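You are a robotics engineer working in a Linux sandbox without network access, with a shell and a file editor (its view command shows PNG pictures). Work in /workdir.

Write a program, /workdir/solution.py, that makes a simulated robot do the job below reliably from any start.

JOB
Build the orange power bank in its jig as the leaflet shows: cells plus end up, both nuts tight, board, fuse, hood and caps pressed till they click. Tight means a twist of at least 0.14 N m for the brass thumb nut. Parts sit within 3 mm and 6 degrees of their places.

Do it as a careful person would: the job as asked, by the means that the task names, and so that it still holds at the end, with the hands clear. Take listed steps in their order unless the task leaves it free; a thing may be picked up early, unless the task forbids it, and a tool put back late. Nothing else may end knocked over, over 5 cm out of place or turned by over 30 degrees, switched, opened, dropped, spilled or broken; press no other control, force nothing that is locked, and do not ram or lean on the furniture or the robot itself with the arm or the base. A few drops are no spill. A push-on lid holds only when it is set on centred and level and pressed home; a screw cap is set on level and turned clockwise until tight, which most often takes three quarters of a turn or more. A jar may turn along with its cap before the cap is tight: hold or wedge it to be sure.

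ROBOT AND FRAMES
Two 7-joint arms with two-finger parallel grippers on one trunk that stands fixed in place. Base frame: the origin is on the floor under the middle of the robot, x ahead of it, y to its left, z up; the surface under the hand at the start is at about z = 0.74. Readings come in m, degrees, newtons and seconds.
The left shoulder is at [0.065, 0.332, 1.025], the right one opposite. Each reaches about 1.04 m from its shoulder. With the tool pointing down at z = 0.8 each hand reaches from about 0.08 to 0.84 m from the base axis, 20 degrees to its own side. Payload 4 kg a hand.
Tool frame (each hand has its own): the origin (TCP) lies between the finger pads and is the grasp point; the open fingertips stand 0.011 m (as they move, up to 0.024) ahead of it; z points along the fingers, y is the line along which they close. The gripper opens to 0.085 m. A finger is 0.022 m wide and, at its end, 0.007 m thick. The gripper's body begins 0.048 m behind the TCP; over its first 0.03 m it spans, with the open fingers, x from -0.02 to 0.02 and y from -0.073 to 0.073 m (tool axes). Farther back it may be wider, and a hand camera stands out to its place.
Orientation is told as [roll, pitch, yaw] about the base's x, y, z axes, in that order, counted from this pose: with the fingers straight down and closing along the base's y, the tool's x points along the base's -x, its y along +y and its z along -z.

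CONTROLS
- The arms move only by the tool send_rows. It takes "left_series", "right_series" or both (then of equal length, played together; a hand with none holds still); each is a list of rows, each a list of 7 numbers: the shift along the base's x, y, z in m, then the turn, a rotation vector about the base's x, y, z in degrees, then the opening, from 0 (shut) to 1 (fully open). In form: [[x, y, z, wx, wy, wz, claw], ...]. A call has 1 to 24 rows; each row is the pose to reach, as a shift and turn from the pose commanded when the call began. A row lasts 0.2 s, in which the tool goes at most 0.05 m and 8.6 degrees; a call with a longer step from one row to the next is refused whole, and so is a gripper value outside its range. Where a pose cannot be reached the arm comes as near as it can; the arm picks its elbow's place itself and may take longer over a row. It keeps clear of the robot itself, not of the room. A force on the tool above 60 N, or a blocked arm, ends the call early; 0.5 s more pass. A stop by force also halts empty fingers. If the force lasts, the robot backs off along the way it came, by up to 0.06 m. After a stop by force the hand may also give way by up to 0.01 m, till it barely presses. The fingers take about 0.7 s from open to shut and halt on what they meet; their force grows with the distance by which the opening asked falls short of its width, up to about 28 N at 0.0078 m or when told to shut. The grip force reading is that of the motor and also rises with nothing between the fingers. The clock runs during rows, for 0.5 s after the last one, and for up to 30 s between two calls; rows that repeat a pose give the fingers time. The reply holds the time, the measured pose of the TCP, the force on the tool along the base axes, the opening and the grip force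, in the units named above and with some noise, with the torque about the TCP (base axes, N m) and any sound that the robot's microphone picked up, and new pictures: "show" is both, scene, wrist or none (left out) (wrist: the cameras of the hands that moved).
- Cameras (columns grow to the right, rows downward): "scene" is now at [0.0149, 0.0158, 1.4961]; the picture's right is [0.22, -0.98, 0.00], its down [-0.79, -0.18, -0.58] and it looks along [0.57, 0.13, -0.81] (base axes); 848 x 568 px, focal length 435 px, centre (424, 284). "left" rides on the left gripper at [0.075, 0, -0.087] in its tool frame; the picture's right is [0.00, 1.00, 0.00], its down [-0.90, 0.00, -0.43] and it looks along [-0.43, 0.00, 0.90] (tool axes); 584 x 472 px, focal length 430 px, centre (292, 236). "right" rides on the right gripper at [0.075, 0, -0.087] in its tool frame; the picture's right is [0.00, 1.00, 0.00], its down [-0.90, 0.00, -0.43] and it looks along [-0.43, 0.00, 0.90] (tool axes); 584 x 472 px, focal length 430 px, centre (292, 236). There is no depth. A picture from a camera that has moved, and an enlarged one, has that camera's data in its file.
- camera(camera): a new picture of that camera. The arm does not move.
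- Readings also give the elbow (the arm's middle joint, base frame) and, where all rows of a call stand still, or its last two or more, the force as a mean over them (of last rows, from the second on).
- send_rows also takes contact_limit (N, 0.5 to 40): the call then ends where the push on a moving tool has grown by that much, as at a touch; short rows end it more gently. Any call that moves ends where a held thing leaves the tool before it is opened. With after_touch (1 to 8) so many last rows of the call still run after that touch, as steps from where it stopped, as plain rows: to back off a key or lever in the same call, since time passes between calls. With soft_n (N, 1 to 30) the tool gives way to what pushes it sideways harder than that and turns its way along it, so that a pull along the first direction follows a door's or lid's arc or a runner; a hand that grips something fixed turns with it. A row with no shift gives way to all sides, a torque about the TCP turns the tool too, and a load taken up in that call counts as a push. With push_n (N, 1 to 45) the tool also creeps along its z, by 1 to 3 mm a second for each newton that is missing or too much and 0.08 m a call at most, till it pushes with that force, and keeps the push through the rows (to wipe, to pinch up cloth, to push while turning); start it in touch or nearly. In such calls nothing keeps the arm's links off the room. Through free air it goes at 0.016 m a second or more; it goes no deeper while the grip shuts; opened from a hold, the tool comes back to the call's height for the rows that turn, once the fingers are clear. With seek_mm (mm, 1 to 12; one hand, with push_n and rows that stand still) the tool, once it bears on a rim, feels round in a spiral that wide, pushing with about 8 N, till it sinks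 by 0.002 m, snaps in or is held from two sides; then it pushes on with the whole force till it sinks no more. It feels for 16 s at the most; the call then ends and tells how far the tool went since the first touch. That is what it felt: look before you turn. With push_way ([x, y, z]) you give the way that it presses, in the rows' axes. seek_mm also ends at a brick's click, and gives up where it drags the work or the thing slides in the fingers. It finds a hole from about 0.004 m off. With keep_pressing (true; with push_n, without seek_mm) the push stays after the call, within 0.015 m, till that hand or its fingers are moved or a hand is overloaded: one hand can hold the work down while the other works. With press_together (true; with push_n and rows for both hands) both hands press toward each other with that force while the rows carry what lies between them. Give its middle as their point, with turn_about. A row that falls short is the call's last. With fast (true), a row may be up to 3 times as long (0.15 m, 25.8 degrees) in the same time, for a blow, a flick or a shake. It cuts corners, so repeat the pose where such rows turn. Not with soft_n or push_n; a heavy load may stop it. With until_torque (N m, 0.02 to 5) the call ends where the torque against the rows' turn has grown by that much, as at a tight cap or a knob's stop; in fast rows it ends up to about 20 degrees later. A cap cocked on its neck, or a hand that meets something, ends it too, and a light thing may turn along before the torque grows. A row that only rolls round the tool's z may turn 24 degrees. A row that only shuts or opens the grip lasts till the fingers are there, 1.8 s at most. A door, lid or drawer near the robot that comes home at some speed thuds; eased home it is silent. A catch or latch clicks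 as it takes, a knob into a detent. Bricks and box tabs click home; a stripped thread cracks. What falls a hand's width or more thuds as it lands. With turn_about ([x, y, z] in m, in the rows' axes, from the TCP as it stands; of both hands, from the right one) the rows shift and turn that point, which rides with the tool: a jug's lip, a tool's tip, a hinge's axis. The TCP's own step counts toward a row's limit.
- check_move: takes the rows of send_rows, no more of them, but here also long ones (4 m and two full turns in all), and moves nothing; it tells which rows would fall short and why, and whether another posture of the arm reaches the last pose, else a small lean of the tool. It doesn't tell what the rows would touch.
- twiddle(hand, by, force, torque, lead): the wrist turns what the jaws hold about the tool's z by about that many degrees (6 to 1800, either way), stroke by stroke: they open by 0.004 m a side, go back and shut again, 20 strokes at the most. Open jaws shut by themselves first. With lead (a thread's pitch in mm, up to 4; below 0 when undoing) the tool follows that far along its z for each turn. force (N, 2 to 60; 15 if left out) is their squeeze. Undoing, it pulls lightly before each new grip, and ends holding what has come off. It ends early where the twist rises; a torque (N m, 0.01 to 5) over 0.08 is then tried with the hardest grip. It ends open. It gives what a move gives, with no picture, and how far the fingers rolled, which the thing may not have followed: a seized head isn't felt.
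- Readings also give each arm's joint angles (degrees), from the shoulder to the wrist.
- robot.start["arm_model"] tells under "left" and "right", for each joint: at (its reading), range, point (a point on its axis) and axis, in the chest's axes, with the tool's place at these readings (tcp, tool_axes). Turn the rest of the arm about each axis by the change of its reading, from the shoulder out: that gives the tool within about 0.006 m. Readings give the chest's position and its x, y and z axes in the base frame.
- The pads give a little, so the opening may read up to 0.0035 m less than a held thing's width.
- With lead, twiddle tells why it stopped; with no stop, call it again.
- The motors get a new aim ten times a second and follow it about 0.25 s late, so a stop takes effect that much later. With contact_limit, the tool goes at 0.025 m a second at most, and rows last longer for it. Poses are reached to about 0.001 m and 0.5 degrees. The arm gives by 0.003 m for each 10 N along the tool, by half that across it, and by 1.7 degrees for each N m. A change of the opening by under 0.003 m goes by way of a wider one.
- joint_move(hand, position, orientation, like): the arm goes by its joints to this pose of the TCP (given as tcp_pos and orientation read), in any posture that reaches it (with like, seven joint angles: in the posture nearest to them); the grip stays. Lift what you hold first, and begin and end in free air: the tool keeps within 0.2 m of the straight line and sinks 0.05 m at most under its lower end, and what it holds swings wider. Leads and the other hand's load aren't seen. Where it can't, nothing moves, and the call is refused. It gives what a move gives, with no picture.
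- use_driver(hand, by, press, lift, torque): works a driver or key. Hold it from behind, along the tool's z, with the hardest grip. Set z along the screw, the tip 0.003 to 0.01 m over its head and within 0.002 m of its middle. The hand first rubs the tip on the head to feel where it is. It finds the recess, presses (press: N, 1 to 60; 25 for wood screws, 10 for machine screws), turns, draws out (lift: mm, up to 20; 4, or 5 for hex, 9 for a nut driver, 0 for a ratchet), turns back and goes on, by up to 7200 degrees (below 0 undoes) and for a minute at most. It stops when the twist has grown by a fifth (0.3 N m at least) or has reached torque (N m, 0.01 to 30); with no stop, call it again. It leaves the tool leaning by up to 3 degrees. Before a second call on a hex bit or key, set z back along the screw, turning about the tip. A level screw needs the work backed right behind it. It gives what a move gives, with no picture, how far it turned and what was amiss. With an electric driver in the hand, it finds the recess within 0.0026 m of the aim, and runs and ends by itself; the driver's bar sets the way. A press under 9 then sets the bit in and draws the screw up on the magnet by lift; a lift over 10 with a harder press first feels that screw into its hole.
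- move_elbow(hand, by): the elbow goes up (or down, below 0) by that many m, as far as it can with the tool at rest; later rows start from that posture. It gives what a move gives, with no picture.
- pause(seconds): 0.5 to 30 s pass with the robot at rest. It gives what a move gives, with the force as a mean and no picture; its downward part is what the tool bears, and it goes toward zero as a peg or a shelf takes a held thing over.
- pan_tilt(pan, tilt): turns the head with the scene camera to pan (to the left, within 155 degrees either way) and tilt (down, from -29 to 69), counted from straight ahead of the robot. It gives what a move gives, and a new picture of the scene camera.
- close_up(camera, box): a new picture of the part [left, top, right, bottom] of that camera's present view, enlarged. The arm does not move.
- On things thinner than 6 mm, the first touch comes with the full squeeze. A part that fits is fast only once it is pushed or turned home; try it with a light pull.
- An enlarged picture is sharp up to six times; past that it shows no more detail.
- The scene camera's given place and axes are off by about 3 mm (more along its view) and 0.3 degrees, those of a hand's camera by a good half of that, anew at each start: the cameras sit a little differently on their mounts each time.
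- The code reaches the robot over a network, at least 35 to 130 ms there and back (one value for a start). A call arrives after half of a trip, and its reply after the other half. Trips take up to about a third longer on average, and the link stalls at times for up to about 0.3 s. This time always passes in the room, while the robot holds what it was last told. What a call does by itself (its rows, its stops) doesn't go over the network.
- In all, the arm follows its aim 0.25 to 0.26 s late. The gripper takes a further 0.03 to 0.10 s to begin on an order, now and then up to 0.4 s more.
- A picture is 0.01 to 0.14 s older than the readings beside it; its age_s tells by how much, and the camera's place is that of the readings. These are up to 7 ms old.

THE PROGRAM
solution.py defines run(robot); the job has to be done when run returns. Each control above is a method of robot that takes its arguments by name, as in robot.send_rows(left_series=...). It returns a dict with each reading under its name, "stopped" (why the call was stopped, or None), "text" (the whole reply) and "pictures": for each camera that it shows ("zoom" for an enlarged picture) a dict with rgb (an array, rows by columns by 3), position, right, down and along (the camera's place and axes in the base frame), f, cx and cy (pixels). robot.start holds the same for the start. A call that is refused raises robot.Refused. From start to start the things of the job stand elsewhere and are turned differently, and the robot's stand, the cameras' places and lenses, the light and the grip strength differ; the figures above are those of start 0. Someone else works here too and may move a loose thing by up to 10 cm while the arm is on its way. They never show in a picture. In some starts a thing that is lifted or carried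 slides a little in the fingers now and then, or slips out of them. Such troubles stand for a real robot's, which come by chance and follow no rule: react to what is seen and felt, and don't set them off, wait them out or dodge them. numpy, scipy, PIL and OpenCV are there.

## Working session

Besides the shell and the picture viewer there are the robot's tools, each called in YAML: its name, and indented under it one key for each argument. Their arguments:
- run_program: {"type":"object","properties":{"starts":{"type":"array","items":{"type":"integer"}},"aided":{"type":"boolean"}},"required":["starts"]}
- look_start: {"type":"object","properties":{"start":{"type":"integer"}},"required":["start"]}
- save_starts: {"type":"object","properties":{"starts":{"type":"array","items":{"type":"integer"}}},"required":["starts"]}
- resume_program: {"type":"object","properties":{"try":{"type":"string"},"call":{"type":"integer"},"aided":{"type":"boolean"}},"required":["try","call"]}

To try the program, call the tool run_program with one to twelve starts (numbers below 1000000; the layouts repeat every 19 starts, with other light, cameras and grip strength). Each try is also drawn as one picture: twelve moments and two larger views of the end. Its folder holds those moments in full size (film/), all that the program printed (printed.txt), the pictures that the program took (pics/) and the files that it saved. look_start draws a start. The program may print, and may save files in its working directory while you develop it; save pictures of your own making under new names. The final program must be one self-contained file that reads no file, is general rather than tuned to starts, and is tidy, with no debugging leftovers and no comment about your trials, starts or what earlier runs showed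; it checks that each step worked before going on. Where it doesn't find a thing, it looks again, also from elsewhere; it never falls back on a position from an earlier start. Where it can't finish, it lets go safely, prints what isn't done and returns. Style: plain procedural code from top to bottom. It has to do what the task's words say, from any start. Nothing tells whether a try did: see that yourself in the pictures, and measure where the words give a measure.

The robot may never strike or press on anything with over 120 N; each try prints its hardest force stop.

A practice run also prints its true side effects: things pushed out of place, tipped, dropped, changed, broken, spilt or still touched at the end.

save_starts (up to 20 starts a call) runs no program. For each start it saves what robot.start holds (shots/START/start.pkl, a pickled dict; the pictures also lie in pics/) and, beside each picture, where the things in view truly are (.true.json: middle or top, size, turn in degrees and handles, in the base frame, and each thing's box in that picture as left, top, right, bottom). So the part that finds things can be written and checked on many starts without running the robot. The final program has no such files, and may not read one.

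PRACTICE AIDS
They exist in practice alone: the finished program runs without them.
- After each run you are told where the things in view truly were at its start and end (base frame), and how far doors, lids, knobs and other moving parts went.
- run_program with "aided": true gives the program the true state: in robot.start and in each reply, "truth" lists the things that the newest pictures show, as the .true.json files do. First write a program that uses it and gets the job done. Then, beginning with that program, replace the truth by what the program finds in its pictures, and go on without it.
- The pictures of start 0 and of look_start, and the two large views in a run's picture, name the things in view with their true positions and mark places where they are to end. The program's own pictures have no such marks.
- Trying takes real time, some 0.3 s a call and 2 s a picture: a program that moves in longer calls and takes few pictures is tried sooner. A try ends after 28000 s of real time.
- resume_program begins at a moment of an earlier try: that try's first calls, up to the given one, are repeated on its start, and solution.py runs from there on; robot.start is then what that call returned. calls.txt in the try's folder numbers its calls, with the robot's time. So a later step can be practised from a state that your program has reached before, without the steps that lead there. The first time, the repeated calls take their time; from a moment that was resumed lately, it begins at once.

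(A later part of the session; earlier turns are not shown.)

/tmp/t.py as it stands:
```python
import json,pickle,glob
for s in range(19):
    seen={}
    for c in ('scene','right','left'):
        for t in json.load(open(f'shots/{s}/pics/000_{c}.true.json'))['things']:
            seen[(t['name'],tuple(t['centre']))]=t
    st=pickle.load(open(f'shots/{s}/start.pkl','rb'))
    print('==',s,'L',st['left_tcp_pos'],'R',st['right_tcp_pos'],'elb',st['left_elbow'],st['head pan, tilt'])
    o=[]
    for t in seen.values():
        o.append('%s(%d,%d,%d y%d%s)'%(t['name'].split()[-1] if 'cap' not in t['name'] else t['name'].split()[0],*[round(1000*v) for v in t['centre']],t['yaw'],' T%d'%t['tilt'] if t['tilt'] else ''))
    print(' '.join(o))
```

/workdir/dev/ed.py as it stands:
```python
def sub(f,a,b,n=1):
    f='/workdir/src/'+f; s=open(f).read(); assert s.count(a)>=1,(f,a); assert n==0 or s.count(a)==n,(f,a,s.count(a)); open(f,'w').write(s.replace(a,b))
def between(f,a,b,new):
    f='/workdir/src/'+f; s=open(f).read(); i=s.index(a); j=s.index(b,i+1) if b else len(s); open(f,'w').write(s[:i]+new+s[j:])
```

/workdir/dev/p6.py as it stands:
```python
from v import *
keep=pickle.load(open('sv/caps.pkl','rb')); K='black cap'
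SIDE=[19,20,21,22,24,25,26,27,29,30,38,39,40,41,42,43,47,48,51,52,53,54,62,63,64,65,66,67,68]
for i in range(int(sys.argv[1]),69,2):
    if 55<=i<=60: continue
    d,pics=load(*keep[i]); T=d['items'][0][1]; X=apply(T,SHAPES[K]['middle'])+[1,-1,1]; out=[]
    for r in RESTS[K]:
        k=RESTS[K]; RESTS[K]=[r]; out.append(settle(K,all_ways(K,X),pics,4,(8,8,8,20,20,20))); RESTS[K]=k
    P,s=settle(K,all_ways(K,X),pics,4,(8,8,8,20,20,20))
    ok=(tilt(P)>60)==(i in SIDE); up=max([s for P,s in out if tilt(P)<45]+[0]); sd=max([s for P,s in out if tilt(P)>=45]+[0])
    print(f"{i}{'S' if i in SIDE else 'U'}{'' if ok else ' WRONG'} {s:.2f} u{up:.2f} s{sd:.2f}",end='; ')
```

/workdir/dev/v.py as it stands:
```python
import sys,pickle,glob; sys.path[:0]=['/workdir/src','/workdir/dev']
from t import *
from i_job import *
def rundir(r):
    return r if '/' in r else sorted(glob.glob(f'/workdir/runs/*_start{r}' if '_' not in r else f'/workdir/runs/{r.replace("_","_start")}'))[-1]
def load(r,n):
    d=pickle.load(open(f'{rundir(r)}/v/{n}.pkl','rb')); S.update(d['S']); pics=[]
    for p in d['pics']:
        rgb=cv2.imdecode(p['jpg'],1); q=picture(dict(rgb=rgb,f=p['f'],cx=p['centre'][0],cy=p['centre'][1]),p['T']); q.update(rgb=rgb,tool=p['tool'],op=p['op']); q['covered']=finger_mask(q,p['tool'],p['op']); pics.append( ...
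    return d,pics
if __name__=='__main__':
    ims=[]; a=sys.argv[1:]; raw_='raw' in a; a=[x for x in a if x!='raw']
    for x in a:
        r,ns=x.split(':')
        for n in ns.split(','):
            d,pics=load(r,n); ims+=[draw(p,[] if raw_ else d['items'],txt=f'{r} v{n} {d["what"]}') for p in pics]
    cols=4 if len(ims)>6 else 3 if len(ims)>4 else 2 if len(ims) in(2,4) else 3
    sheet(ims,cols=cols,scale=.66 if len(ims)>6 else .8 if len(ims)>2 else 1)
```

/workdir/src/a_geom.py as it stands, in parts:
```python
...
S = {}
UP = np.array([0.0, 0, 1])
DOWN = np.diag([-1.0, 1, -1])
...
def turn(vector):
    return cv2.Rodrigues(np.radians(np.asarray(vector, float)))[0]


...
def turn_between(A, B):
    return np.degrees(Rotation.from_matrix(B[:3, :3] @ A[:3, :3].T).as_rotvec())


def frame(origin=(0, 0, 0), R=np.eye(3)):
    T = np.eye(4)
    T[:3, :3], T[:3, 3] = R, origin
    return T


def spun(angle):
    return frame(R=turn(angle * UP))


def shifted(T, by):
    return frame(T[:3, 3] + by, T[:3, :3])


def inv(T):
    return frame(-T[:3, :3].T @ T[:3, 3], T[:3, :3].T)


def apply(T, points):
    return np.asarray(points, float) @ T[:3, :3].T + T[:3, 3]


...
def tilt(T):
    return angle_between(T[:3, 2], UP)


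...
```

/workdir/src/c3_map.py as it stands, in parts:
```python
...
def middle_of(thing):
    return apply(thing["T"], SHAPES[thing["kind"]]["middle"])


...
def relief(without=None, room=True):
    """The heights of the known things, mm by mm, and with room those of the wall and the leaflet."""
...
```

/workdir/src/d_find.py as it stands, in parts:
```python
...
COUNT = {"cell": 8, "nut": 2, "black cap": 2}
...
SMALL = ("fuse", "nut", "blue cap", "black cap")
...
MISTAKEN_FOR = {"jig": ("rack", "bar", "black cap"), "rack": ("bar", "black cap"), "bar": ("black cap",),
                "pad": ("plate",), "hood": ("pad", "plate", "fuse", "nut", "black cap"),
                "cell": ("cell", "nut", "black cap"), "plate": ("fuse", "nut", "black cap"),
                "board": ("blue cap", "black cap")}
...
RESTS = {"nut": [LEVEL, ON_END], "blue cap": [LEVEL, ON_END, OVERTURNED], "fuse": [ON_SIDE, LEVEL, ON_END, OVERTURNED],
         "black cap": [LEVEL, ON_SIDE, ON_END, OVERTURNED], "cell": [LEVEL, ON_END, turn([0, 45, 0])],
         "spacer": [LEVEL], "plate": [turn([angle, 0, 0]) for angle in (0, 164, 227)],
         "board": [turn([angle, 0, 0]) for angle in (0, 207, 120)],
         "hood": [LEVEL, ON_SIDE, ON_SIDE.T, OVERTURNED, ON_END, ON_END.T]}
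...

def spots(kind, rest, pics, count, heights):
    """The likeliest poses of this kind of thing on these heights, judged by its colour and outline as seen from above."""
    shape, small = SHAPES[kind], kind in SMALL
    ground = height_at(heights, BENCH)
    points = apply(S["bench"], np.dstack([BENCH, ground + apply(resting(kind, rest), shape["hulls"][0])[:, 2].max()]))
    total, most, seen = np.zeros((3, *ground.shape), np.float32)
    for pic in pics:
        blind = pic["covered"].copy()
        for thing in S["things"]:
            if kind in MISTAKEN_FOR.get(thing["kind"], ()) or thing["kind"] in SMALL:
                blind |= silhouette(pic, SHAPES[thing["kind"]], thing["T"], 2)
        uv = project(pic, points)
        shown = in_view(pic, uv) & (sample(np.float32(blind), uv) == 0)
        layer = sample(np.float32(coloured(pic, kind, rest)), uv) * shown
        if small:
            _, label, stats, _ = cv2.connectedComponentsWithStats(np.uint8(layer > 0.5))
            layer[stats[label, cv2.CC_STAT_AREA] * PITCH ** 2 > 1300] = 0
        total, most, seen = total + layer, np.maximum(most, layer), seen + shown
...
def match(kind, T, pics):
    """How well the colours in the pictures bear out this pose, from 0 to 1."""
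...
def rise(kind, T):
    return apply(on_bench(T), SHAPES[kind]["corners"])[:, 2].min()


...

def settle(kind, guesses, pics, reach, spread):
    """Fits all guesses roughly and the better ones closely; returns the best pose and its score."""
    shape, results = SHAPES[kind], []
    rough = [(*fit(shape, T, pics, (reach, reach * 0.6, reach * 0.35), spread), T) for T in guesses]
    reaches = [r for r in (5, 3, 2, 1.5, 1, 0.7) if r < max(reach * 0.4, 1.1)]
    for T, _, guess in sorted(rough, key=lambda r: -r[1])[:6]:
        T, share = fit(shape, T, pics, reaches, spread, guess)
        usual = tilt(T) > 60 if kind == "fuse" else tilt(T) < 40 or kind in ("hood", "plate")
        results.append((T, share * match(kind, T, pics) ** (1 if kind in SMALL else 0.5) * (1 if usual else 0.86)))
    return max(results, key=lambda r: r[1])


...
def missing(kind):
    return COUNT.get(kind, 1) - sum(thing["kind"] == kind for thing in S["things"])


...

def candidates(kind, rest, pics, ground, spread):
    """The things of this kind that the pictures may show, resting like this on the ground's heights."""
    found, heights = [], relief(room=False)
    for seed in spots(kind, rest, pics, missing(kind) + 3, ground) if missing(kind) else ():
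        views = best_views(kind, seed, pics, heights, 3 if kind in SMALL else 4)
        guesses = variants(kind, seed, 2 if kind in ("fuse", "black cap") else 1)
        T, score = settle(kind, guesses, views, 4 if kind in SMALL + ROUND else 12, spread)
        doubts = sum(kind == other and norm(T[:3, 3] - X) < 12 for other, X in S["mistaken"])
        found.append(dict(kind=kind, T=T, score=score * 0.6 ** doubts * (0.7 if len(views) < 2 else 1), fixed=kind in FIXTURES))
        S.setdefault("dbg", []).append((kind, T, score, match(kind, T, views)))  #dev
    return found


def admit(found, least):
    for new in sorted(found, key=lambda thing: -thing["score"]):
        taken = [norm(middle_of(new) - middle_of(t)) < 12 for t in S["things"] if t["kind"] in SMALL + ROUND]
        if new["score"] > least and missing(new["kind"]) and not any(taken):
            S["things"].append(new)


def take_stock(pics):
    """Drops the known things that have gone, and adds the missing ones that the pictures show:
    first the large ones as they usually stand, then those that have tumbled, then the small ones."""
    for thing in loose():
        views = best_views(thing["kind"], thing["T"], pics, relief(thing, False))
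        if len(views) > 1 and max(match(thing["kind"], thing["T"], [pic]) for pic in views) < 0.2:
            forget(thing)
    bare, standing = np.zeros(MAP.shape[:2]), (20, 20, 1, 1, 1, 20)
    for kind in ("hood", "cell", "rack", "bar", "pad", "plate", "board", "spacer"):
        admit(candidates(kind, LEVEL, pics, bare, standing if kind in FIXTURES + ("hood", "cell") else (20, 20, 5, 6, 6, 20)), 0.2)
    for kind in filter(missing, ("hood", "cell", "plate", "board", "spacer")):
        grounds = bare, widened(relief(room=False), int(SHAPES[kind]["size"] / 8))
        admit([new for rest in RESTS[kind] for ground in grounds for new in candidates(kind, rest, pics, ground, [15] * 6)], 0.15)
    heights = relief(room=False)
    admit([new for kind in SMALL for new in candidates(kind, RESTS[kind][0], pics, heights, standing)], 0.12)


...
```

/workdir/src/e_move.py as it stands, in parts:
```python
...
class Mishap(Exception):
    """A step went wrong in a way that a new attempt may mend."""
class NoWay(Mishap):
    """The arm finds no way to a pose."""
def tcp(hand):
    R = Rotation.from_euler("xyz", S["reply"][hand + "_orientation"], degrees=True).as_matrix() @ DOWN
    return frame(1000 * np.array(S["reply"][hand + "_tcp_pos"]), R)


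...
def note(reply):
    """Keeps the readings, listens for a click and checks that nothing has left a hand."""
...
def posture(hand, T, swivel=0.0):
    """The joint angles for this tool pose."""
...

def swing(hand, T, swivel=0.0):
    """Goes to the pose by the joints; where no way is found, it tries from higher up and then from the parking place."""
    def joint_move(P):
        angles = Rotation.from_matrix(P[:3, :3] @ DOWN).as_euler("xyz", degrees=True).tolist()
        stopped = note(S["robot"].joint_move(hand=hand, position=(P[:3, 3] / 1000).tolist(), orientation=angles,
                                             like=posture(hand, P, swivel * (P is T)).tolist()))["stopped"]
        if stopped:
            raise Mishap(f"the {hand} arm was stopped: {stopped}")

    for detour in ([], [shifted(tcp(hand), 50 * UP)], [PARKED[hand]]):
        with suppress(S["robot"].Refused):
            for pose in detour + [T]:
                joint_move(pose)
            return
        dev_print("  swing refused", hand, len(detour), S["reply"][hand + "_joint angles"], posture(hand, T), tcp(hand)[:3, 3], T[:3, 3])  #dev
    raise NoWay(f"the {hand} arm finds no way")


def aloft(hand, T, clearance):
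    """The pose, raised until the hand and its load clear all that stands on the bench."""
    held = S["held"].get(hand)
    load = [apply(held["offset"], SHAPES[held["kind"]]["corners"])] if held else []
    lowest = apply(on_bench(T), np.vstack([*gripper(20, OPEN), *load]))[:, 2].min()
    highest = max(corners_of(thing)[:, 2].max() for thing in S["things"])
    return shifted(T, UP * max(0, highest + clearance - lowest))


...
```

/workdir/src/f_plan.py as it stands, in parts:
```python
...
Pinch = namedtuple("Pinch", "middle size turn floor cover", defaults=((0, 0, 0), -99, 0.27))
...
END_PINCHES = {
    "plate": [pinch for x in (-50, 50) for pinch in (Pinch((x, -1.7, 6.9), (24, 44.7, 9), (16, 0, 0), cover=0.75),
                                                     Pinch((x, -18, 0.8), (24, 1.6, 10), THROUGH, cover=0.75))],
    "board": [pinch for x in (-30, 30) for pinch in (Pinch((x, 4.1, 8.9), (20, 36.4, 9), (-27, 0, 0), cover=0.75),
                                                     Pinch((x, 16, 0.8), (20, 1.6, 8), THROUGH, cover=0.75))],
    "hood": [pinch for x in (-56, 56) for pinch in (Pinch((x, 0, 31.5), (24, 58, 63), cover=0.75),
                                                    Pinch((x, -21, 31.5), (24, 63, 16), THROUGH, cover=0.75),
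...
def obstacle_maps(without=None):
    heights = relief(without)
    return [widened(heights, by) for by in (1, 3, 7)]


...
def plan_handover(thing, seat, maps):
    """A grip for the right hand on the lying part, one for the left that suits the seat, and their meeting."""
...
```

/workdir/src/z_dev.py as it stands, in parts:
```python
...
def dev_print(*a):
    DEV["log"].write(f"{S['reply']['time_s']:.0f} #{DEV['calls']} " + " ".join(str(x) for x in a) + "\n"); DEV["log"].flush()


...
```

View /tmp/a.png

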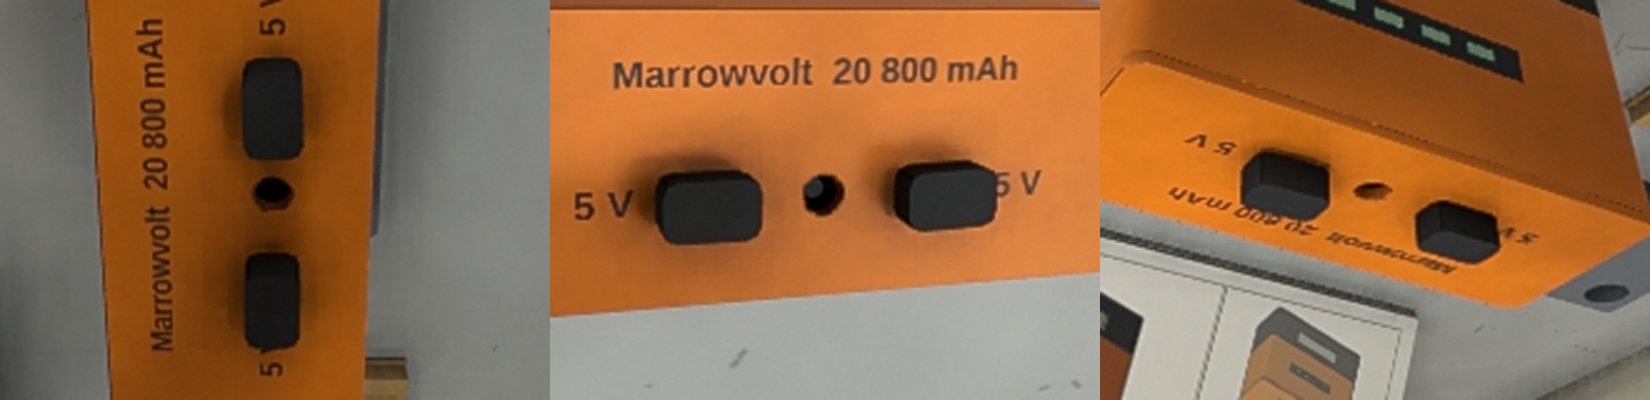

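```bash
cd /workdir; sed -n '824,830p' runs/034_start59/calls.txt | cut -c1-260; cat > solution.py <<'E'
import numpy as np
from scipy.spatial.transform import Rotation
def run(robot):
    print(robot.start["text"][:900])
E
cd dev; python - <<'E'
from v import *
d,pics=load('59',61)
th=[t for t in S['things'] if t['kind']=='fuse'][0]; seat=S['bench']@frame((0,11,89.5))
plan=plan_handover(th,seat,obstacle_maps(th)); T=plan['meeting']@plan['give']['tool']
print(T.round(2), posture('right',T), Rotation.from_matrix(T[:3,:3]@DOWN).as_euler('xyz',degrees=True), S['reply']['left_tcp_pos'],S['reply']['left_orientation'],S['reply']['left_joint angles'])
E
```

```text
824 1252.2 s send_rows
825 1254.6 s send_rows
826 1256.2 s send_rows
827 1257.5 s joint_move
828 1264.0 s joint_move
829 1268.4 s send_rows
830 1270.4 s send_rows
[[ -0.     1.     0.   440.  ]
 [  0.71   0.     0.71  -0.41]
 [  0.71   0.    -0.71 991.71]
 [  0.     0.     0.     1.  ]] [ 16.25  21.94  -0.   108.7  -59.01  52.36 113.08] [  0.  45. -90.] [0.2702, 0.3001, 1.0203] [-0.1, 0.1, 170.0] [8.5, -11.5, 0.5, 121.5, 0.2, 69.9, 1.9]
```

```bash
cd /workdir; cat > solution.py <<'E'
import numpy as np
from scipy.spatial.transform import Rotation
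DOWN=np.diag([-1.,1,-1])
def run(robot):
    def tryit(R,p,like):
        e=Rotation.from_matrix(R@DOWN).as_euler('xyz',degrees=True).tolist()
        try:
            r=robot.joint_move(hand='right',position=p,orientation=e,like=like); print('ok',e,r['right_joint angles'],r['right_tcp_pos'],r['right_orientation']); return r
        except robot.Refused as x: print('refused',e,x)
    s=np.sqrt(.5)
    R=np.array([[0,1,0],[s,0,s],[s,0,-s]]); F=R@np.diag([-1,-1,1])
    tryit(F,[.44,0,.9917],[16.3,22,0,108.7,-59,52.3,-67])
    tryit(F,[.44,0,.9917],None)
    r=tryit(R,[.44,0,.9917],[16.3,22,0,108.7,-59,52.3,113])
    for a in (90,-90,180,-180):
        print(a,robot.check_move(right_series=[[0,0,0,*(a/2*R[:,2]),0],[0,0,0,*(a*.999*R[:,2]),0]])['text'][:500])
E
```

```text
(no output)
```

resume_program:
  try: "034_start59"
  call: 826

```text
start 59: the program ran to its end; ended at 1265 s after 7 calls; force stops 0; side effects: bank fuse is still touched; picture: runs/035_start59/film.png
truly, at the start (base frame, m): teal cell middle [0.736, 0.44, 0.775], turned -130.0 degrees; teal cell middle [0.736, 0.4, 0.775], turned -93.0 degrees; teal cell middle [0.736, 0.36, 0.775], turned -56.0 degrees; teal cell middle [0.736, 0.32, 0.775], turned -19.0 degrees; teal cell middle [0.694, 0.44, 0.775], turned 18.0 degrees; teal cell middle [0.694, 0.4, 0.775], turned 55.0 degrees; teal cell middle [0.694, 0.36, 0.775], turned 92.0 degrees; teal cell middle [0.694, 0.32, 0.775], turned 129.0 degrees; white cell spacer middle [0.516, -0.027, 0.746], turned -86.0 degrees; red contact plate middle [0.46, 0.144, 0.748], turned 66.0 degrees; brass thumb nut middle [0.728, 0.211, 0.745], turned -127.0 degrees; brass thumb nut middle [0.653, 0.266, 0.745], turned -68.0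 degrees; blue control board middle [0.493, 0.317, 0.748], turned -97.0 degrees; yellow fuse middle [0.507, -0.137, 0.743], turned 49.0 degrees; orange hood middle [0.725, 0.05, 0.771], turned 94.0 degrees; blue button cap middle [0.689, 0.161, 0.746], turned 140.0 degrees
truly, at the end (base frame, m): teal cell middle [0.603, 0.218, 0.78], turned -153.0 degrees; teal cell middle [0.603, 0.242, 0.78], turned -48.0 degrees; teal cell middle [0.602, 0.169, 0.78], turned -34.0 degrees; teal cell middle [0.578, 0.218, 0.78], turned -11.0 degrees; teal cell middle [0.578, 0.169, 0.78], turned 3.0 degrees; teal cell middle [0.578, 0.193, 0.78], turned 55.0 degrees; teal cell middle [0.578, 0.242, 0.78], turned 96.0 degrees; teal cell middle [0.602, 0.194, 0.78], turned 122.0 degrees; white cell spacer middle [0.59, 0.206, 0.807], turned -90.0 degrees; red contact plate middle [0.59, 0.205, 0.821], turned -90.0 degrees; brass thumb nut middle [0.599, 0.148, 0.82], turned -169.0 degrees; brass thumb nut middle [0.599, 0.262, 0.82], turned -112.0 degrees; blue control board middle [0.59, 0.205, 0.831], turned -90.0 degrees; yellow fuse middle [0.44, 0.011, 0.969], turned 0.0 degrees; orange hood middle [0.725, 0.05, 0.771], turned 94.0 degrees; blue button cap middle [0.689, 0.161, 0.746], turned 140.0 degrees
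refused [0.0, -45.000000000000014, 90.0] it found no way there; nothing moved
ok [0.0, -45.000000000000014, 90.0] [65.1, 41.0, 77.8, 110.2, -81.9, 92.5, -53.1] [0.4394, -0.0, 0.9921] [0.0, -44.8, 90.1]
ok [0.0, 45.00000000000003, -90.0] [15.4, 22.1, -0.9, 108.7, -58.9, 52.3, 112.9] [0.4403, 0.0001, 0.9913] [-0.4, 45.2, -90.4]
90 every row is in reach
-90 every row is in reach
180 every row is in reach
-180 every row is in reach
```

```bash
cd /workdir; grep -ah 'swing refused' runs/03[0-4]_*/log.txt | cut -c1-200 | awk '{$1="";$2="";print}' | sort | uniq | head -40; cat runs/035_start59/calls.txt | tail -8; python - <<'E'
import pickle
d=pickle.load(open('/workdir/shots/0/start.pkl','rb'))
print(d['arm_model']['right'])
E
```

```text
  swing refused left 0 [-0.2, 14.7, 7.2, 115.8, -2.1, 49.4, 15.3] [-19.4 54.6 0. 92.8 -42.3 106.7 158.5] [406.4 366.7 918.3] [389.9 234.9 960.8]
  swing refused left 0 [106.4, 18.1, 116.3, 113.6, -16.7, 75.1, -164.5] [ 8.1 -11.4 0. 121.5 0. 69.9 1.9] [ 330.8 270.7 1031.7] [ 270. 300. 1020.]
  swing refused left 0 [12.2, 63.6, -2.5, 27.2, -37.6, 89.3, -89.6] [ 39.6 49.9 0. 56.5 30.2 100.3 48.6] [688.5 -17. 970.2] [540. 131.5 970.2]
  swing refused left 0 [14.1, 59.8, 1.2, 24.9, -19.7, 89.2, -108.3] [24.6 41.3 0. 62.7 18.2 84.8 62.3] [723.6 62.6 973.5] [590. 193.2 973.6]
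  swing refused left 0 [21.7, 57.7, 1.2, 34.0, -30.2, 80.6, -102.4] [35.9 43.7 0. 62.6 23.9 92.2 51. ] [669.6 -70.2 972.6] [539.9 137.4 972.4]
  swing refused left 1 [12.4, 65.4, -2.6, 14.1, -37.9, 98.2, -96.7] [ 39.6 49.9 0. 56.5 30.2 100.3 48.6] [ 688.6 -16.9 1020.1] [540. 131.5 970.2]
  swing refused left 1 [13.9, 66.3, 1.2, 1.1, -20.5, 105.5, -114.2] [24.6 41.3 0. 62.7 18.2 84.8 62.3] [ 722.9 63.1 1023.3] [590. 193.2 973.6]
  swing refused left 1 [21.7, 58.5, 1.5, 23.1, -30.1, 89.4, -107.4] [35.9 43.7 0. 62.6 23.9 92.2 51. ] [ 669.6 -70.4 1022.7] [539.9 137.4 972.4]
  swing refused right 0 [21.9, 29.4, -3.2, 88.4, 1.7, 62.2, 113.6] [ 16.3 22. -0. 108.7 -59. 52.3 -67. ] [ 502.2 -132.1 935.7] [440. 0.1 991.7]
  swing refused right 0 [37.3, 48.5, -16.6, 60.1, 16.0, 50.4, -57.6] [ 65.9 55.8 0. 55.3 47.6 66.7 -82.4] [574.9 184.5 928.6] [531.9 211. 925.5]
  swing refused right 0 [37.4, 48.5, -16.2, 59.5, 15.5, 51.0, -57.3] [ 65.9 55.8 0. 55.3 47.6 66.7 -82.5] [576.8 183.8 931.9] [531.6 211.2 925.6]
  swing refused right 0 [42.2, 30.3, -3.6, 83.8, 1.5, 65.8, 103.8] [ 15.7 22.2 -0. 109.3 -59.3 52.3 -65.7] [413.9 22.4 951.3] [440. -4.7 987.6]
  swing refused right 0 [42.3, 54.6, -15.6, 46.5, 16.3, 57.9, -58.8] [ 67.6 64.2 0. 36.8 44.9 74.9 -75.9] [577. 235.1 931.8] [531.7 261.4 925.6]
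  swing refused right 0 [44.1, 49.1, -16.4, 58.8, 19.2, 51.6, -65.7] [ 71.6 60.6 0. 44.7 45.6 74.6 -81.9] [526.2 233.6 928.8] [481.8 261.1 925.5]
  swing refused right 0 [45.9, 39.1, -1.3, 69.0, 0.8, 71.3, 96.2] [ 15.7 22.1 -0. 109.2 -59.2 52.4 -66. ] [448.4 82.6 944.1] [440. -4.5 988.7]
  swing refused right 1 [-18.2, -5.0, 2.6, 116.4, 0.1, 68.5, 0.9] [ 15.7 22.2 -0. 109.3 -59.3 52.3 -65.7] [ 299.9 -420. 1019.4] [440. -4.7 987.6]
  swing refused right 1 [-19.2, -5.2, 1.4, 116.6, 0.3, 68.5, 0.4] [ 65.9 55.8 0. 55.3 47.6 66.7 -82.4] [ 299.4 -420.1 1019.9] [531.9 211. 925.5]
  swing refused right 1 [-19.4, -5.0, 1.5, 116.4, 0.0, 68.5, 1.0] [ 15.7 22.1 -0. 109.2 -59.2 52.4 -66. ] [ 300.4 -420.1 1019.6] [440. -4.5 988.7]
  swing refused right 1 [-19.4, -5.3, 1.3, 116.6, 0.3, 68.4, 0.4] [ 65.9 55.8 0. 55.3 47.6 66.7 -82.5] [ 299.4 -420.2 1020.1] [531.6 211.2 925.6]
  swing refused right 1 [-19.6, -5.0, 1.1, 116.4, 0.1, 68.6, 0.5] [ 16.3 22. -0. 108.7 -59. 52.3 -67. ] [ 300. -419.8 1019.3] [440. 0.1 991.7]
  swing refused right 1 [-19.7, -5.2, 0.9, 116.5, 0.2, 68.4, 0.4] [ 67.6 64.2 0. 36.8 44.9 74.9 -75.9] [ 299.8 -419.8 1020.1] [531.7 261.4 925.6]
  swing refused right 1 [-19.8, -5.1, 1.0, 116.5, 0.1, 68.6, 0.7] [ 71.6 60.6 0. 44.7 45.6 74.6 -81.9] [ 299.2 -420.1 1019.7] [481.8 261.1 925.5]
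  swing refused right 1 [23.9, 26.6, -0.1, 83.1, 0.0, 70.3, 115.0] [ 16.3 22. -0. 108.7 -59. 52.3 -67. ] [ 502. -132. 985.7] [440. 0.1 991.7]
  swing refused right 1 [43.5, 27.9, -1.6, 78.0, 0.3, 73.9, 104.7] [ 15.7 22.2 -0. 109.3 -59.3 52.3 -65.7] [ 413.8 22.8 1001.2] [440. -4.7 987.6]
  swing refused right 1 [44.3, 45.4, -0.3, 54.1, -0.5, 57.7, -48.3] [ 65.9 55.8 0. 55.3 47.6 66.7 -82.5] [577.2 184.1 982.8] [531.6 211.2 925.6]
  swing refused right 1 [44.5, 45.3, -0.2, 55.1, -0.6, 56.9, -48.2] [ 65.9 55.8 0. 55.3 47.6 66.7 -82.4] [575.1 184.5 978.9] [531.9 211. 925.5]
  swing refused right 1 [46.8, 37.3, 0.5, 63.1, -0.4, 79.2, 97.0] [ 15.7 22.1 -0. 109.2 -59.2 52.4 -66. ] [448.2 82.5 993.7] [440. -4.5 988.7]
  swing refused right 1 [47.7, 52.5, 0.1, 39.9, 0.6, 65.2, -51.6] [ 67.6 64.2 0. 36.8 44.9 74.9 -75.9] [577.3 234.8 982.4] [531.7 261.4 925.6]
  swing refused right 1 [51.0, 46.0, -0.3, 53.7, 2.4, 57.6, -55.9] [ 71.6 60.6 0. 44.7 45.6 74.6 -81.9] [526.4 233.7 979. ] [481.8 261.1 925.5]
825 1243.3 s send_rows
826 1244.9 s send_rows
827 1254.1 s joint_move
828 1264.7 s joint_move
829 1264.8 s check_move
830 1264.8 s check_move
831 1264.9 s check_move
832 1265.0 s check_move
{'at': [46.5, 19.75, 0.85, 73.59, -0.29, 86.67, 134.31], 'range': [[-175.0, 175.0], [-126.0, 126.0], [-175.0, 175.0], [2.0, 145.0], [-175.0, 175.0], [-117.0, 117.0], [-175.0, 175.0]], 'point': [[0.06, -0.33, -0.1284], [0.0639, -0.3337, 0.0], [0.1174, -0.2865, 0.198], [0.1618, -0.2305, 0.396], [0.3026, -0.0772, 0.3838], [0.3763, -0.0014, 0.3777], [0.3762, -0.0012, 0.2102]], 'axis': [[0.0, 0.0, 1.0], [-0.7254, 0.6883, 0.0], [-0.2326, -0.2451, -0.9412], [-0.7158, 0.6983, -0.005], [-0.6974, -0.7144, 0.0582], [-0.7156, 0.6985, 0.0], [0.0001, 0.0, 1.0]], 'slides': [False, False, False, False, False, False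, False], 'tcp': [0.3762, -0.0012, 0.0682], 'tool_axes': [[-1.0, 0.0001, 0.0001], [0.0001, 1.0, 0.0], [-0.0001, 0.0, -1.0]]}
```

```bash
cd /workdir; cat > solution.py <<'E'
import numpy as np
from scipy.spatial.transform import Rotation
DOWN=np.diag([-1.,1,-1])
def run(robot):
    def tryit(R,p,like):
        e=Rotation.from_matrix(R@DOWN).as_euler('xyz',degrees=True).tolist()
        try:
            r=robot.joint_move(hand='right',position=p,orientation=e,like=like); print('ok',like[-1],r['right_joint angles']); return r
        except robot.Refused as x: print('refused',like[-1],x)
    s=np.sqrt(.5)
    R=np.array([[0,1,0],[s,0,s],[s,0,-s]])
    for a in range(0,271,30):
        r=tryit(R@Rotation.from_euler('z',a,degrees=True).as_matrix(),[.44,0,.9917],[16.3,22,0,108.7,-59,52.3,113-a])
    tryit(R,[.44,0,.9917],[16.3,22,0,108.7,-59,52.3,113])
    for k in range(4):
        r=robot.send_rows(right_series=[[0,0,0,*(i*22.5*R[:,2]),0] for i in (1,2,3)]); print(r['right_joint angles'],r['right_tcp_pos'],r['right_orientation'],r['stopped'])
E
```

```text
(no output)
```

resume_program:
  try: "034_start59"
  call: 826

```text
start 59: the program ran to its end; ended at 1276 s after 15 calls; force stops 0; side effects: bank fuse is still touched; picture: runs/036_start59/film.png
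truly, at the start (base frame, m): teal cell middle [0.736, 0.44, 0.775], turned -130.0 degrees; teal cell middle [0.736, 0.4, 0.775], turned -93.0 degrees; teal cell middle [0.736, 0.36, 0.775], turned -56.0 degrees; teal cell middle [0.736, 0.32, 0.775], turned -19.0 degrees; teal cell middle [0.694, 0.44, 0.775], turned 18.0 degrees; teal cell middle [0.694, 0.4, 0.775], turned 55.0 degrees; teal cell middle [0.694, 0.36, 0.775], turned 92.0 degrees; teal cell middle [0.694, 0.32, 0.775], turned 129.0 degrees; white cell spacer middle [0.516, -0.027, 0.746], turned -86.0 degrees; red contact plate middle [0.46, 0.144, 0.748], turned 66.0 degrees; brass thumb nut middle [0.728, 0.211, 0.745], turned -127.0 degrees; brass thumb nut middle [0.653, 0.266, 0.745], turned -68.0 degrees; blue control board middle [0.493, 0.317, 0.748], turned -97.0 degrees; yellow fuse middle [0.507, -0.137, 0.743], turned 49.0 degrees; orange hood middle [0.725, 0.05, 0.771], turned 94.0 degrees; blue button cap middle [0.689, 0.161, 0.746], turned 140.0 degrees
truly, at the end (base frame, m): teal cell middle [0.578, 0.218, 0.78], turned -11.0 degrees; teal cell middle [0.578, 0.169, 0.78], turned 3.0 degrees; teal cell middle [0.578, 0.193, 0.78], turned 55.0 degrees; teal cell middle [0.578, 0.242, 0.78], turned 96.0 degrees; white cell spacer middle [0.59, 0.206, 0.807], turned -90.0 degrees; red contact plate middle [0.59, 0.205, 0.821], turned -90.0 degrees; brass thumb nut middle [0.599, 0.148, 0.82], turned -169.0 degrees; brass thumb nut middle [0.599, 0.262, 0.82], turned -112.0 degrees; blue control board middle [0.59, 0.205, 0.831], turned -90.0 degrees; yellow fuse middle [0.447, 0.014, 0.973], turned 47.0 degrees; orange hood middle [0.725, 0.05, 0.771], turned 94.0 degrees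; blue button cap middle [0.689, 0.161, 0.746], turned 140.0 degrees; black dust cap middle [0.424, 0.023, 0.746], turned 85.0 degrees; black dust cap middle [0.616, 0.108, 0.745], turned 167.0 degrees; black cell case middle [0.59, 0.205, 0.783], turned -90.0 degrees
ok 113 [14.4, 22.0, -2.2, 108.8, -58.4, 51.7, 112.8]
ok 83 [17.3, 21.9, 1.4, 108.6, -59.1, 52.8, 83.3]
ok 53 [18.3, 21.9, 2.8, 108.7, -59.8, 53.2, 53.6]
ok 23 [15.8, 21.9, -0.5, 108.6, -58.6, 52.1, 22.8]
ok -7 [16.9, 21.9, 1.0, 108.7, -59.2, 52.7, -6.7]
ok -37 [16.5, 21.9, 0.3, 108.8, -59.1, 52.4, -36.9]
ok -67 [17.1, 21.8, 1.3, 108.8, -59.4, 52.7, -66.8]
ok -97 [15.9, 22.0, -0.2, 108.7, -58.9, 52.5, -96.7]
ok -127 [17.1, 22.0, 1.3, 108.8, -59.5, 52.9, -126.5]
ok -157 [16.4, 21.9, 0.2, 108.6, -58.8, 52.5, -156.9]
refused 113 it found no way there; nothing moved
[64.9, 40.8, 77.4, 110.6, -82.2, 92.1, -175.0] [0.44, 0.0002, 0.9916] [40.4, 22.1, -24.1] None
[67.2, 49.0, 88.0, 110.5, -86.8, 103.4, -175.3] [0.4399, 0.001, 0.9925] [40.1, 22.5, -24.8] None
[67.2, 49.0, 88.0, 110.5, -86.8, 103.4, -175.3] [0.4399, 0.001, 0.9926] [40.1, 22.5, -24.8] None
[67.2, 49.0, 88.0, 110.5, -86.8, 103.4, -175.3] [0.4399, 0.001, 0.9926] [40.1, 22.5, -24.8] None
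```

```bash
cd /workdir/dev; python - <<'E'
from ed import *
between('e_move.py','def swing(hand','def aloft','''def part_way(hand, T, share):
    """A pose this far on the way to T, with the last joint turned in step."""
    A, roll = tcp(hand), S["reply"][hand + "_joint angles"][6]
    P = frame([*(A + share * (T - A))[:2, 3], max(A[2, 3], T[2, 3])], turn(share * turn_between(A, T)) @ A[:3, :3])
    roll += share * (posture(hand, T)[6] - roll)
    return min((P @ spun(angle) for angle in range(0, 360, 15)), key=lambda P: abs(posture(hand, P)[6] - roll))


def swing(hand, T, swivel=0.0):
    """Goes to the pose by the joints; where no way is found, it tries in several legs and higher up."""
    def joint_move(P):
        angles = Rotation.from_matrix(P[:3, :3] @ DOWN).as_euler("xyz", degrees=True).tolist()
        stopped = note(S["robot"].joint_move(hand=hand, position=(P[:3, 3] / 1000).tolist(), orientation=angles,
                                             like=posture(hand, P, swivel).tolist()))["stopped"]
        if stopped:
            raise Mishap(f"the {hand} arm was stopped: {stopped}")

    for legs, extra_height in ((1, 0), (3, 0), (2, 50), (7, 0)):
        with suppress(S["robot"].Refused):
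            for remaining in range(legs, 1, -1):
                joint_move(shifted(part_way(hand, T, 1 / remaining), extra_height * UP))
            return joint_move(T)
        dev_print("  swing refused", hand, legs, S["reply"][hand + "_joint angles"], posture(hand, T), tcp(hand)[:3, 3], T[:3, 3])  #dev
    raise NoWay(f"the {hand} arm finds no way")


''')
sub('f_plan.py','''(16, 0, 0), cover=0.75),
''','''(16, 0, 0), cover=0.75),
                                                     Pinch((x, 0, 3.5), (24, 46, 9), cover=0.75),
''')
sub('f_plan.py','''(-27, 0, 0), cover=0.75),
''','''(-27, 0, 0), cover=0.75),
                                                     Pinch((x, 0, 3.5), (20, 40, 9), cover=0.75),
''')
sub('d_find.py','''        usual = tilt(T) > 60 if kind == "fuse" else tilt(T) < 40 or kind in ("hood", "plate")
        results.append((T, share * match(kind, T, pics) ** (1 if kind in SMALL else 0.5) * (1 if usual else 0.86)))
''','''        results.append((T, share * match(kind, T, pics) ** (1 if kind in SMALL else 0.5) * likelihood(kind, T)))
''')
sub('d_find.py','''def settle(''','''def likelihood(kind, T):
    """Speaks against a pose that is unusual or reaches into the bench."""
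    least, most = USUAL_TILT.get(kind, (0, 40))
    sunk = np.clip(-rise(kind, T) - 1, 0, 2.5) if kind in SMALL else 0
    return (1 if least <= tilt(T) <= most else 0.86) * (1 - 0.1 * sunk)


def settle(''')
sub('d_find.py','''STILL = ''','''USUAL_TILT = {"fuse": (60, 120), "black cap": (0, 120), "hood": (0, 180), "plate": (0, 180)}
STILL = ''')
E
cat par.sh; sh par.sh p6.py; cat p3.py
```

```text
export OMP_NUM_THREADS=1 OPENBLAS_NUM_THREADS=1; (python $1 19 21 23 25 27 29 31 33 35 37 > /tmp/o1 2>&1 & python $1 20 22 24 26 28 30 32 34 36 >/tmp/o2 2>&1; wait); sort -s -n -k1,1 /tmp/o1 /tmp/o2 | tr -d "'"
19S 0.47 u0.40 s0.47; 21S 0.63 u0.45 s0.63; 23U 0.67 u0.67 s0.59; 25S 0.76 u0.48 s0.76; 27S 0.59 u0.41 s0.59; 29S 0.72 u0.58 s0.72; 31U 0.78 u0.78 s0.67; 33U 0.77 u0.77 s0.66; 35U 0.70 u0.70 s0.60; 37U 0.76 u0.76 s0.65; 39S 0.75 u0.56 s0.75; 41S 0.74 u0.54 s0.74; 43S 0.75 u0.50 s0.76; 45U 0.47 u0.47 s0.41; 47S 0.65 u0.45 s0.65; 49U 0.72 u0.72 s0.62; 51S 0.72 u0.52 s0.72; 53S 0.85 u0.46 s0.85; 61U 0.87 u0.87 s0.75; 63S 0.61 u0.46 s0.61; 65S 0.62 u0.49 s0.62; 67S 0.78 u0.55 s0.78; 
20S 0.80 u0.44 s0.80; 22S 0.62 u0.44 s0.62; 24S 0.76 u0.44 s0.76; 26S 0.82 u0.57 s0.82; 28U 0.77 u0.77 s0.66; 30S 0.80 u0.52 s0.80; 32U 0.76 u0.76 s0.66; 34U 0.72 u0.72 s0.62; 36U 0.73 u0.73 s0.62; 38S 0.58 u0.52 s0.58; 40S 0.76 u0.40 s0.76; 42S 0.57 u0.41 s0.57; 44U 0.75 u0.75 s0.64; 46U 0.61 u0.61 s0.54; 48S 0.80 u0.57 s0.80; 50U 0.84 u0.84 s0.72; 52S 0.62 u0.43 s0.62; 54S 0.78 u0.54 s0.78; 62S 0.61 u0.41 s0.61; 64S 0.59 u0.49 s0.59; 66S 0.64 u0.45 s0.64; 68S 0.75 u0.55 s0.75; 
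from v import *
d,_=load('032_44',2); S['things']=[t for t in S['things'] if t['fixed']]; S['failed grips']=[]
S['reply']['right_joint angles']=[-20,0,0,115,0,65,0]
for kind in sys.argv[1:]:
    seat=S['bench']@frame(dict(STEPS)[kind])
    for ri,rest in enumerate(RESTS[kind][1:]):
        out=[]; t0=time.time()
        for spot,yaw in [((130,-130),0),((130,-130),60),((130,-130),120),((-150,-120),30),((0,130),170)]:
            t=dict(kind=kind,T=S['bench']@resting(kind,turn(yaw*UP)@rest,*spot),fixed=False); S['things'].append(t)
            maps=obstacle_maps(t); p=plan_handover(t,seat,maps)
            if p: out.append(f"B{p['cost']:.1f}(g{p['give']['cost']:.1f} t{p['take']['cost']:.1f} w{p['give']['width']})")
            else: out.append('C'+str([f"{x['cost']:.1f}" for h in('left','right') for x in grips(h,kind,END_PINCHES.get(kind,PINCHES[kind]),[t['T']],maps)]))
            forget(t)
        print(kind,ri+1,' '.join(out),f'{time.time()-t0:.0f}s',flush=True)
```

```bash
cd /workdir/dev; python - <<'E'
from ed import *
sub('d_find.py','''def spots(kind, rest, pics, count, heights):''','''def spots(kind, rest, pics, count, heights, wary=True):''')
sub('d_find.py','''judged by its colour and outline as seen from above."""''','''judged by its colour and outline as seen from above.
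    A wary search leaves out the things that have patches of the same colour."""''')
sub('d_find.py','''if kind in MISTAKEN_FOR.get(thing["kind"], ()) or''','''if wary and kind in MISTAKEN_FOR.get(thing["kind"], ()) or''')
sub('d_find.py','''def candidates(kind, rest, pics, ground, spread):''','''def candidates(kind, rest, pics, ground, spread, wary=True):''')
sub('d_find.py','''missing(kind) + 3, ground)''','''missing(kind) + 3, ground, wary)''')
sub('d_find.py','''    admit([new for kind in SMALL for new in candidates(kind, RESTS[kind][0], pics, heights, standing)], 0.12)
''','''    for wary, least in ((True, 0.3), (False, 0.3), (True, 0.12)):
        admit([new for kind in SMALL for new in candidates(kind, RESTS[kind][0], pics, heights, standing, wary)], least)
''')
E
cat > q1.py <<'E'
from v import *
import re
runs=sorted(glob.glob('/workdir/runs/034_*'))[int(sys.argv[1])%2::2]
for r in runs:
    for n in re.findall(r'stock v(\d+)',open(r+'/log.txt',errors='ignore').read())[:7]:
        d,pics=load(r,n); out=[]
        for k in SMALL: COUNT[k]=5
        h=relief(room=False)
        for k in SMALL:
            c=sorted(candidates(k,RESTS[k][0],pics,h,(20,20,1,1,1,20),False),key=lambda t:-t['score'])
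            out+=[f"{k} {apply(inv(S['bench']),middle_of(t)).round().astype(int)} {t['score']:.2f}" for t in c[:1] if t['score']>0.2]
        print(r[-2:],n,len(pics),'; '.join(out),flush=True)
E
sh par.sh q1.py
```

```text
49 1 12 blue cap [-146   45   19] 0.20; black cap [-12 -11  51] 0.25
49 55 3 black cap [-194  144   25] 0.32
50 1 12 blue cap [-164   53   16] 0.22; black cap [-234  107   26] 0.31
51 1 12 blue cap [-256   61   11] 0.20; black cap [-250  107    6] 0.33
51 58 3 black cap [-233  144   24] 0.36
52 1 12 blue cap [-207   26   17] 0.20; black cap [-233  106   24] 0.38
52 27 3 
53 1 12 black cap [-250  107    6] 0.34
53 46 3 
53 61 3 black cap [-112  146   25] 0.34
53 85 3 
53 93 3 
54 1 12 black cap [-11  -8  53] 0.27
54 42 3 black cap [-113  142   26] 0.30
54 56 3 blue cap [-138   45    6] 0.24
54 79 3 
54 82 3 
55 1 12 blue cap [-266   37    8] 0.28; black cap [-11  -9  53] 0.24
55 42 3 
56 1 12 blue cap [-219   17   15] 0.25; black cap [ 9 14 52] 0.25
58 1 12 black cap [-233  107   26] 0.33
59 1 12 blue cap [-123  -96    7] 0.21; black cap [-250  107    6] 0.30
59 47 3 black cap [-193  143   24] 0.36
59 88 3 black cap [-68 -31   9] 0.20
64 1 12 black cap [-233  106   26] 0.31
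64 87 3 black cap [ 24  -7 109] 0.56
64 88 12 black cap [ 24  -7 109] 0.59
64 89 12 black cap [-233  143   25] 0.43
64 91 3 
64 92 12 black cap [ 24  -7 109] 0.43
64 94 3 black cap [-232  103   24] 0.36
66 1 12 black cap [-250  107    6] 0.36
66 12 3 black cap [-192  145   24] 0.32
66 63 3 black cap [ 66 -20  19] 0.39
66 64 12 blue cap [38 -7 90] 0.22; black cap [-232  144   25] 0.37
66 67 3 black cap [ 67 -20  19] 0.24
66 72 3 black cap [-115  140   26] 0.35
66 73 12 black cap [-152  146   25] 0.39
```

```bash
cd /workdir; grep -a -B14 -A8 'does not get tight' runs/034_start51/log.txt | cut -c1-200; for s in 51 53 54 55 59; do grep -a -B5 -A3 'did not get hold' runs/034_start$s/log.txt | cut -c1-170 | grep -av '====\|plan'; echo; done
```

```text
924 #620   inspect v49 nut 0.57 [-98.5 201.6   5.1] yaw 90.7 tilt 1.3
924 #620 plan nut direct 1.4 None
924 #620 pick left nut cost 1.4 lean 10 open 30
930 #624   hover v50 nut 0.66 [-98.6 201.6   5. ] yaw 89.6 tilt 0.0
938 #632   got [ 0.3  0.4 -0.3] 19.7
946 #638   held v51 nut 0.44 [-0.4  0.1  0.2][0.  1.2 0. ] [ 57.3   7.6 106.7] yaw 45.0 tilt 1.4
968 #646   held v52 nut 0.62 [-0.4  0.   0.2][ 0.1 -2.4  0. ] [ 81.8 -90.3 227.4] yaw -134.7 tilt 12.3
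980 #651   held v53 nut 0.59 [-0.2 -0.1  0.3][-0.  -0.7 -0. ] [ 57.    9.5 106.7] yaw -149.8 tilt 0.9
984 #655   push 4 [ 0.6 -0.6 -1. ] [0.4, -0.5, -0.5] False
1010 #669   stroke 0 0.15 48 [-0.02, -0.1, -0.03] [-0.8, -0.2, 0.1] 32.7 19.8 None
1042 #687   stroke 6 0.15 47 [-0.09, -0.08, -0.03] [0.4, -1.2, 3.0] 32.8 19.7 None
1052 #693   stroke 8 0.15 48 [0.03, 0.03, 0.07] [1.9, -0.6, -0.4] 32.9 20.1 stopped in row 5 (left hand): the torque grew by the amount asked; the commanded pose is now the measured one
1057 #696   stroke 9 0.22499999999999998 48 [-0.04, -0.12, -0.02] [0.9, -2.4, 0.4] 32.6 19.6 None
1068 #701   > fingers rolled: 30.0 | strokes: 1
1071 #703 !! Trouble: the nut does not get tight.
1071 #703 ==== step 11 nut cpu 99
1088 #716   stroke 12 0.15 48 [-0.04, -0.11, 0.02] [1.0, 1.2, 1.8] 33.2 20.1 None
1117 #734   stroke 18 0.15 48 [-0.04, -0.1, -0.01] [0.6, -2.6, 0.1] 33.0 19.4 None
1147 #752   stroke 24 0.15 48 [-0.08, -0.04, -0.05] [1.6, -1.4, -0.4] 32.9 20.0 None
1152 #755   stroke 25 0.15 88 [-0.01, 0.05, -0.15] [1.2, 0.9, 0.0] 32.8 19.3 stopped in row 4 (left hand): the torque grew by the amount asked; the commanded pose is now the measured one
1156 #758   stroke 26 0.22499999999999998 115 [-0.04, 0.04, -0.12] [1.5, 0.2, -0.1] 32.8 19.9 stopped in row 3 (left hand): the torque grew by the amount asked; the commanded pose is now the measured 
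1159 #761   stroke 27 0.15 129 [-0.06, -0.01, -0.19] [2.0, 0.1, -0.6] 32.6 19.6 stopped in row 3 (left hand): the torque grew by the amount asked; the commanded pose is now the measured one
1166 #767   seated v54 nut 0.55 [ 0.1 -0.1  0.1] [-0.8 -0.2  0.3] [57.1  9.1 79.7] yaw 0.3 tilt 0.8
1214 #801   inspect v56 board 0.75 [-233.9   42.5   14.8] yaw -3.7 tilt 9.3
1214 #801 pick left board cost 1.4 lean 9 open 17
1224 #807   hover v57 board 0.88 [-233.9   42.4   14.9] yaw -3.7 tilt 9.2
1233 #816   short [-0.4 -0.4 -0.1] 17.2
1233 #817 !! Trouble: the fingers did not get hold of the board.
1257 #833 stock v58 hood [ 61 144  31] 0.86; black cap [163 148   6] 0.67; blue cap [-33 115   5] 0.62; black cap [ 64 -77   6] 0.60; fuse [ 130 -130    8] 1.00; board [-
1276 #844   inspect v59 board 0.72 [-281.7   25.8    7.9] yaw -5.1 tilt 0.3

1214 #799   inspect v59 fuse 0.59 [-20.6  90.5   2.1] yaw -53.3 tilt 98.0
1214 #799 pick left fuse cost 2.0 lean 10 open 29
1227 #804   hover v60 fuse 0.70 [-20.7  90.5   2.8] yaw -53.8 tilt 90.0
1234 #810   short [0.3 0.5 0.2] 28.9
1234 #811 !! Trouble: the fingers did not get hold of the fuse.
1257 #824 stock v61 hood [242 129  31] 0.80; black cap [97 88  5] 0.56; blue cap [133 -26   5] 0.46; black cap [ 118 -203    6] 1.00; fuse [69 86  2] 0.42 missing {}
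1270 #833   inspect v62 fuse 0.55 [68.7 85.3  2.7] yaw -53.7 tilt 90.5

630 #418   inspect v40 plate 0.63 [-169.6  -78.8   14. ] yaw -131.9 tilt 6.0
630 #418 pick left plate cost 0.8 lean 6 open 24
640 #423   hover v41 plate 0.84 [-169.5  -78.9   15.1] yaw -131.9 tilt 6.2
649 #431   short [ 0.6 -1.7 -0.3] 23.8
650 #432 !! Trouble: the fingers did not get hold of the plate.
674 #443 stock v42 hood [168 115  32] 0.73; board [-168   32   17] 0.62; blue cap [ 157 -102    6] 0.49; nut [-17 104   6] 0.47; black cap [ 217 -128    5] 0.47; fuse [-7
692 #452   inspect v43 plate 0.74 [-137.3 -133.1    7.2] yaw -141.7 tilt 3.3

632 #426 pick left plate cost 2.2 lean 0 open 24
635 #428   elbow room 124 [-12.4, 21.4, -12.0, 127.3, 8.1, 32.0, 142.9]
636 #430   hover v41 plate 0.82 [-183.5 -162.9    7.8] yaw -58.8 tilt 0.0
638 #432   elbow room 119 [-9.7, 29.8, -8.9, 130.3, 12.4, 20.7, 139.5]
643 #436   short [0.1 0.1 0.8] 24.0
644 #437 !! Trouble: the fingers did not get hold of the plate.
664 #450 stock v42 hood [238 108  32] 0.73; board [-238   18   14] 0.64; black cap [164  -6   5] 0.60; black cap [ 202 -112    6] 0.52; nut [-19 151   5] 0.51; nut [49 93
684 #460   inspect v43 plate 0.72 [ -94.5 -182.5    7.5] yaw -59.0 tilt 0.1

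701 #463   inspect v45 nut 0.57 [-60.9  62.9   4.6] yaw 91.0 tilt 0.6
701 #463 pick left nut cost 0.2 lean 0 open 30
708 #467   hover v46 nut 0.72 [-60.9  62.9   5. ] yaw 90.2 tilt 0.0
718 #475   short [0.9 0.1 0.3] 29.9
719 #476 !! Trouble: the fingers did not get hold of the nut.
741 #487 stock v47 hood [155 135  31] 0.77; board [-112  -98    9] 0.64; blue cap [44 99  5] 0.56; black cap [95 26  5] 0.50; fuse [342 -83   3] 0.47; nut [ -5 137   5] 0
757 #497   inspect v48 nut 0.57 [ 12.  107.    5.1] yaw 90.8 tilt 1.1
```

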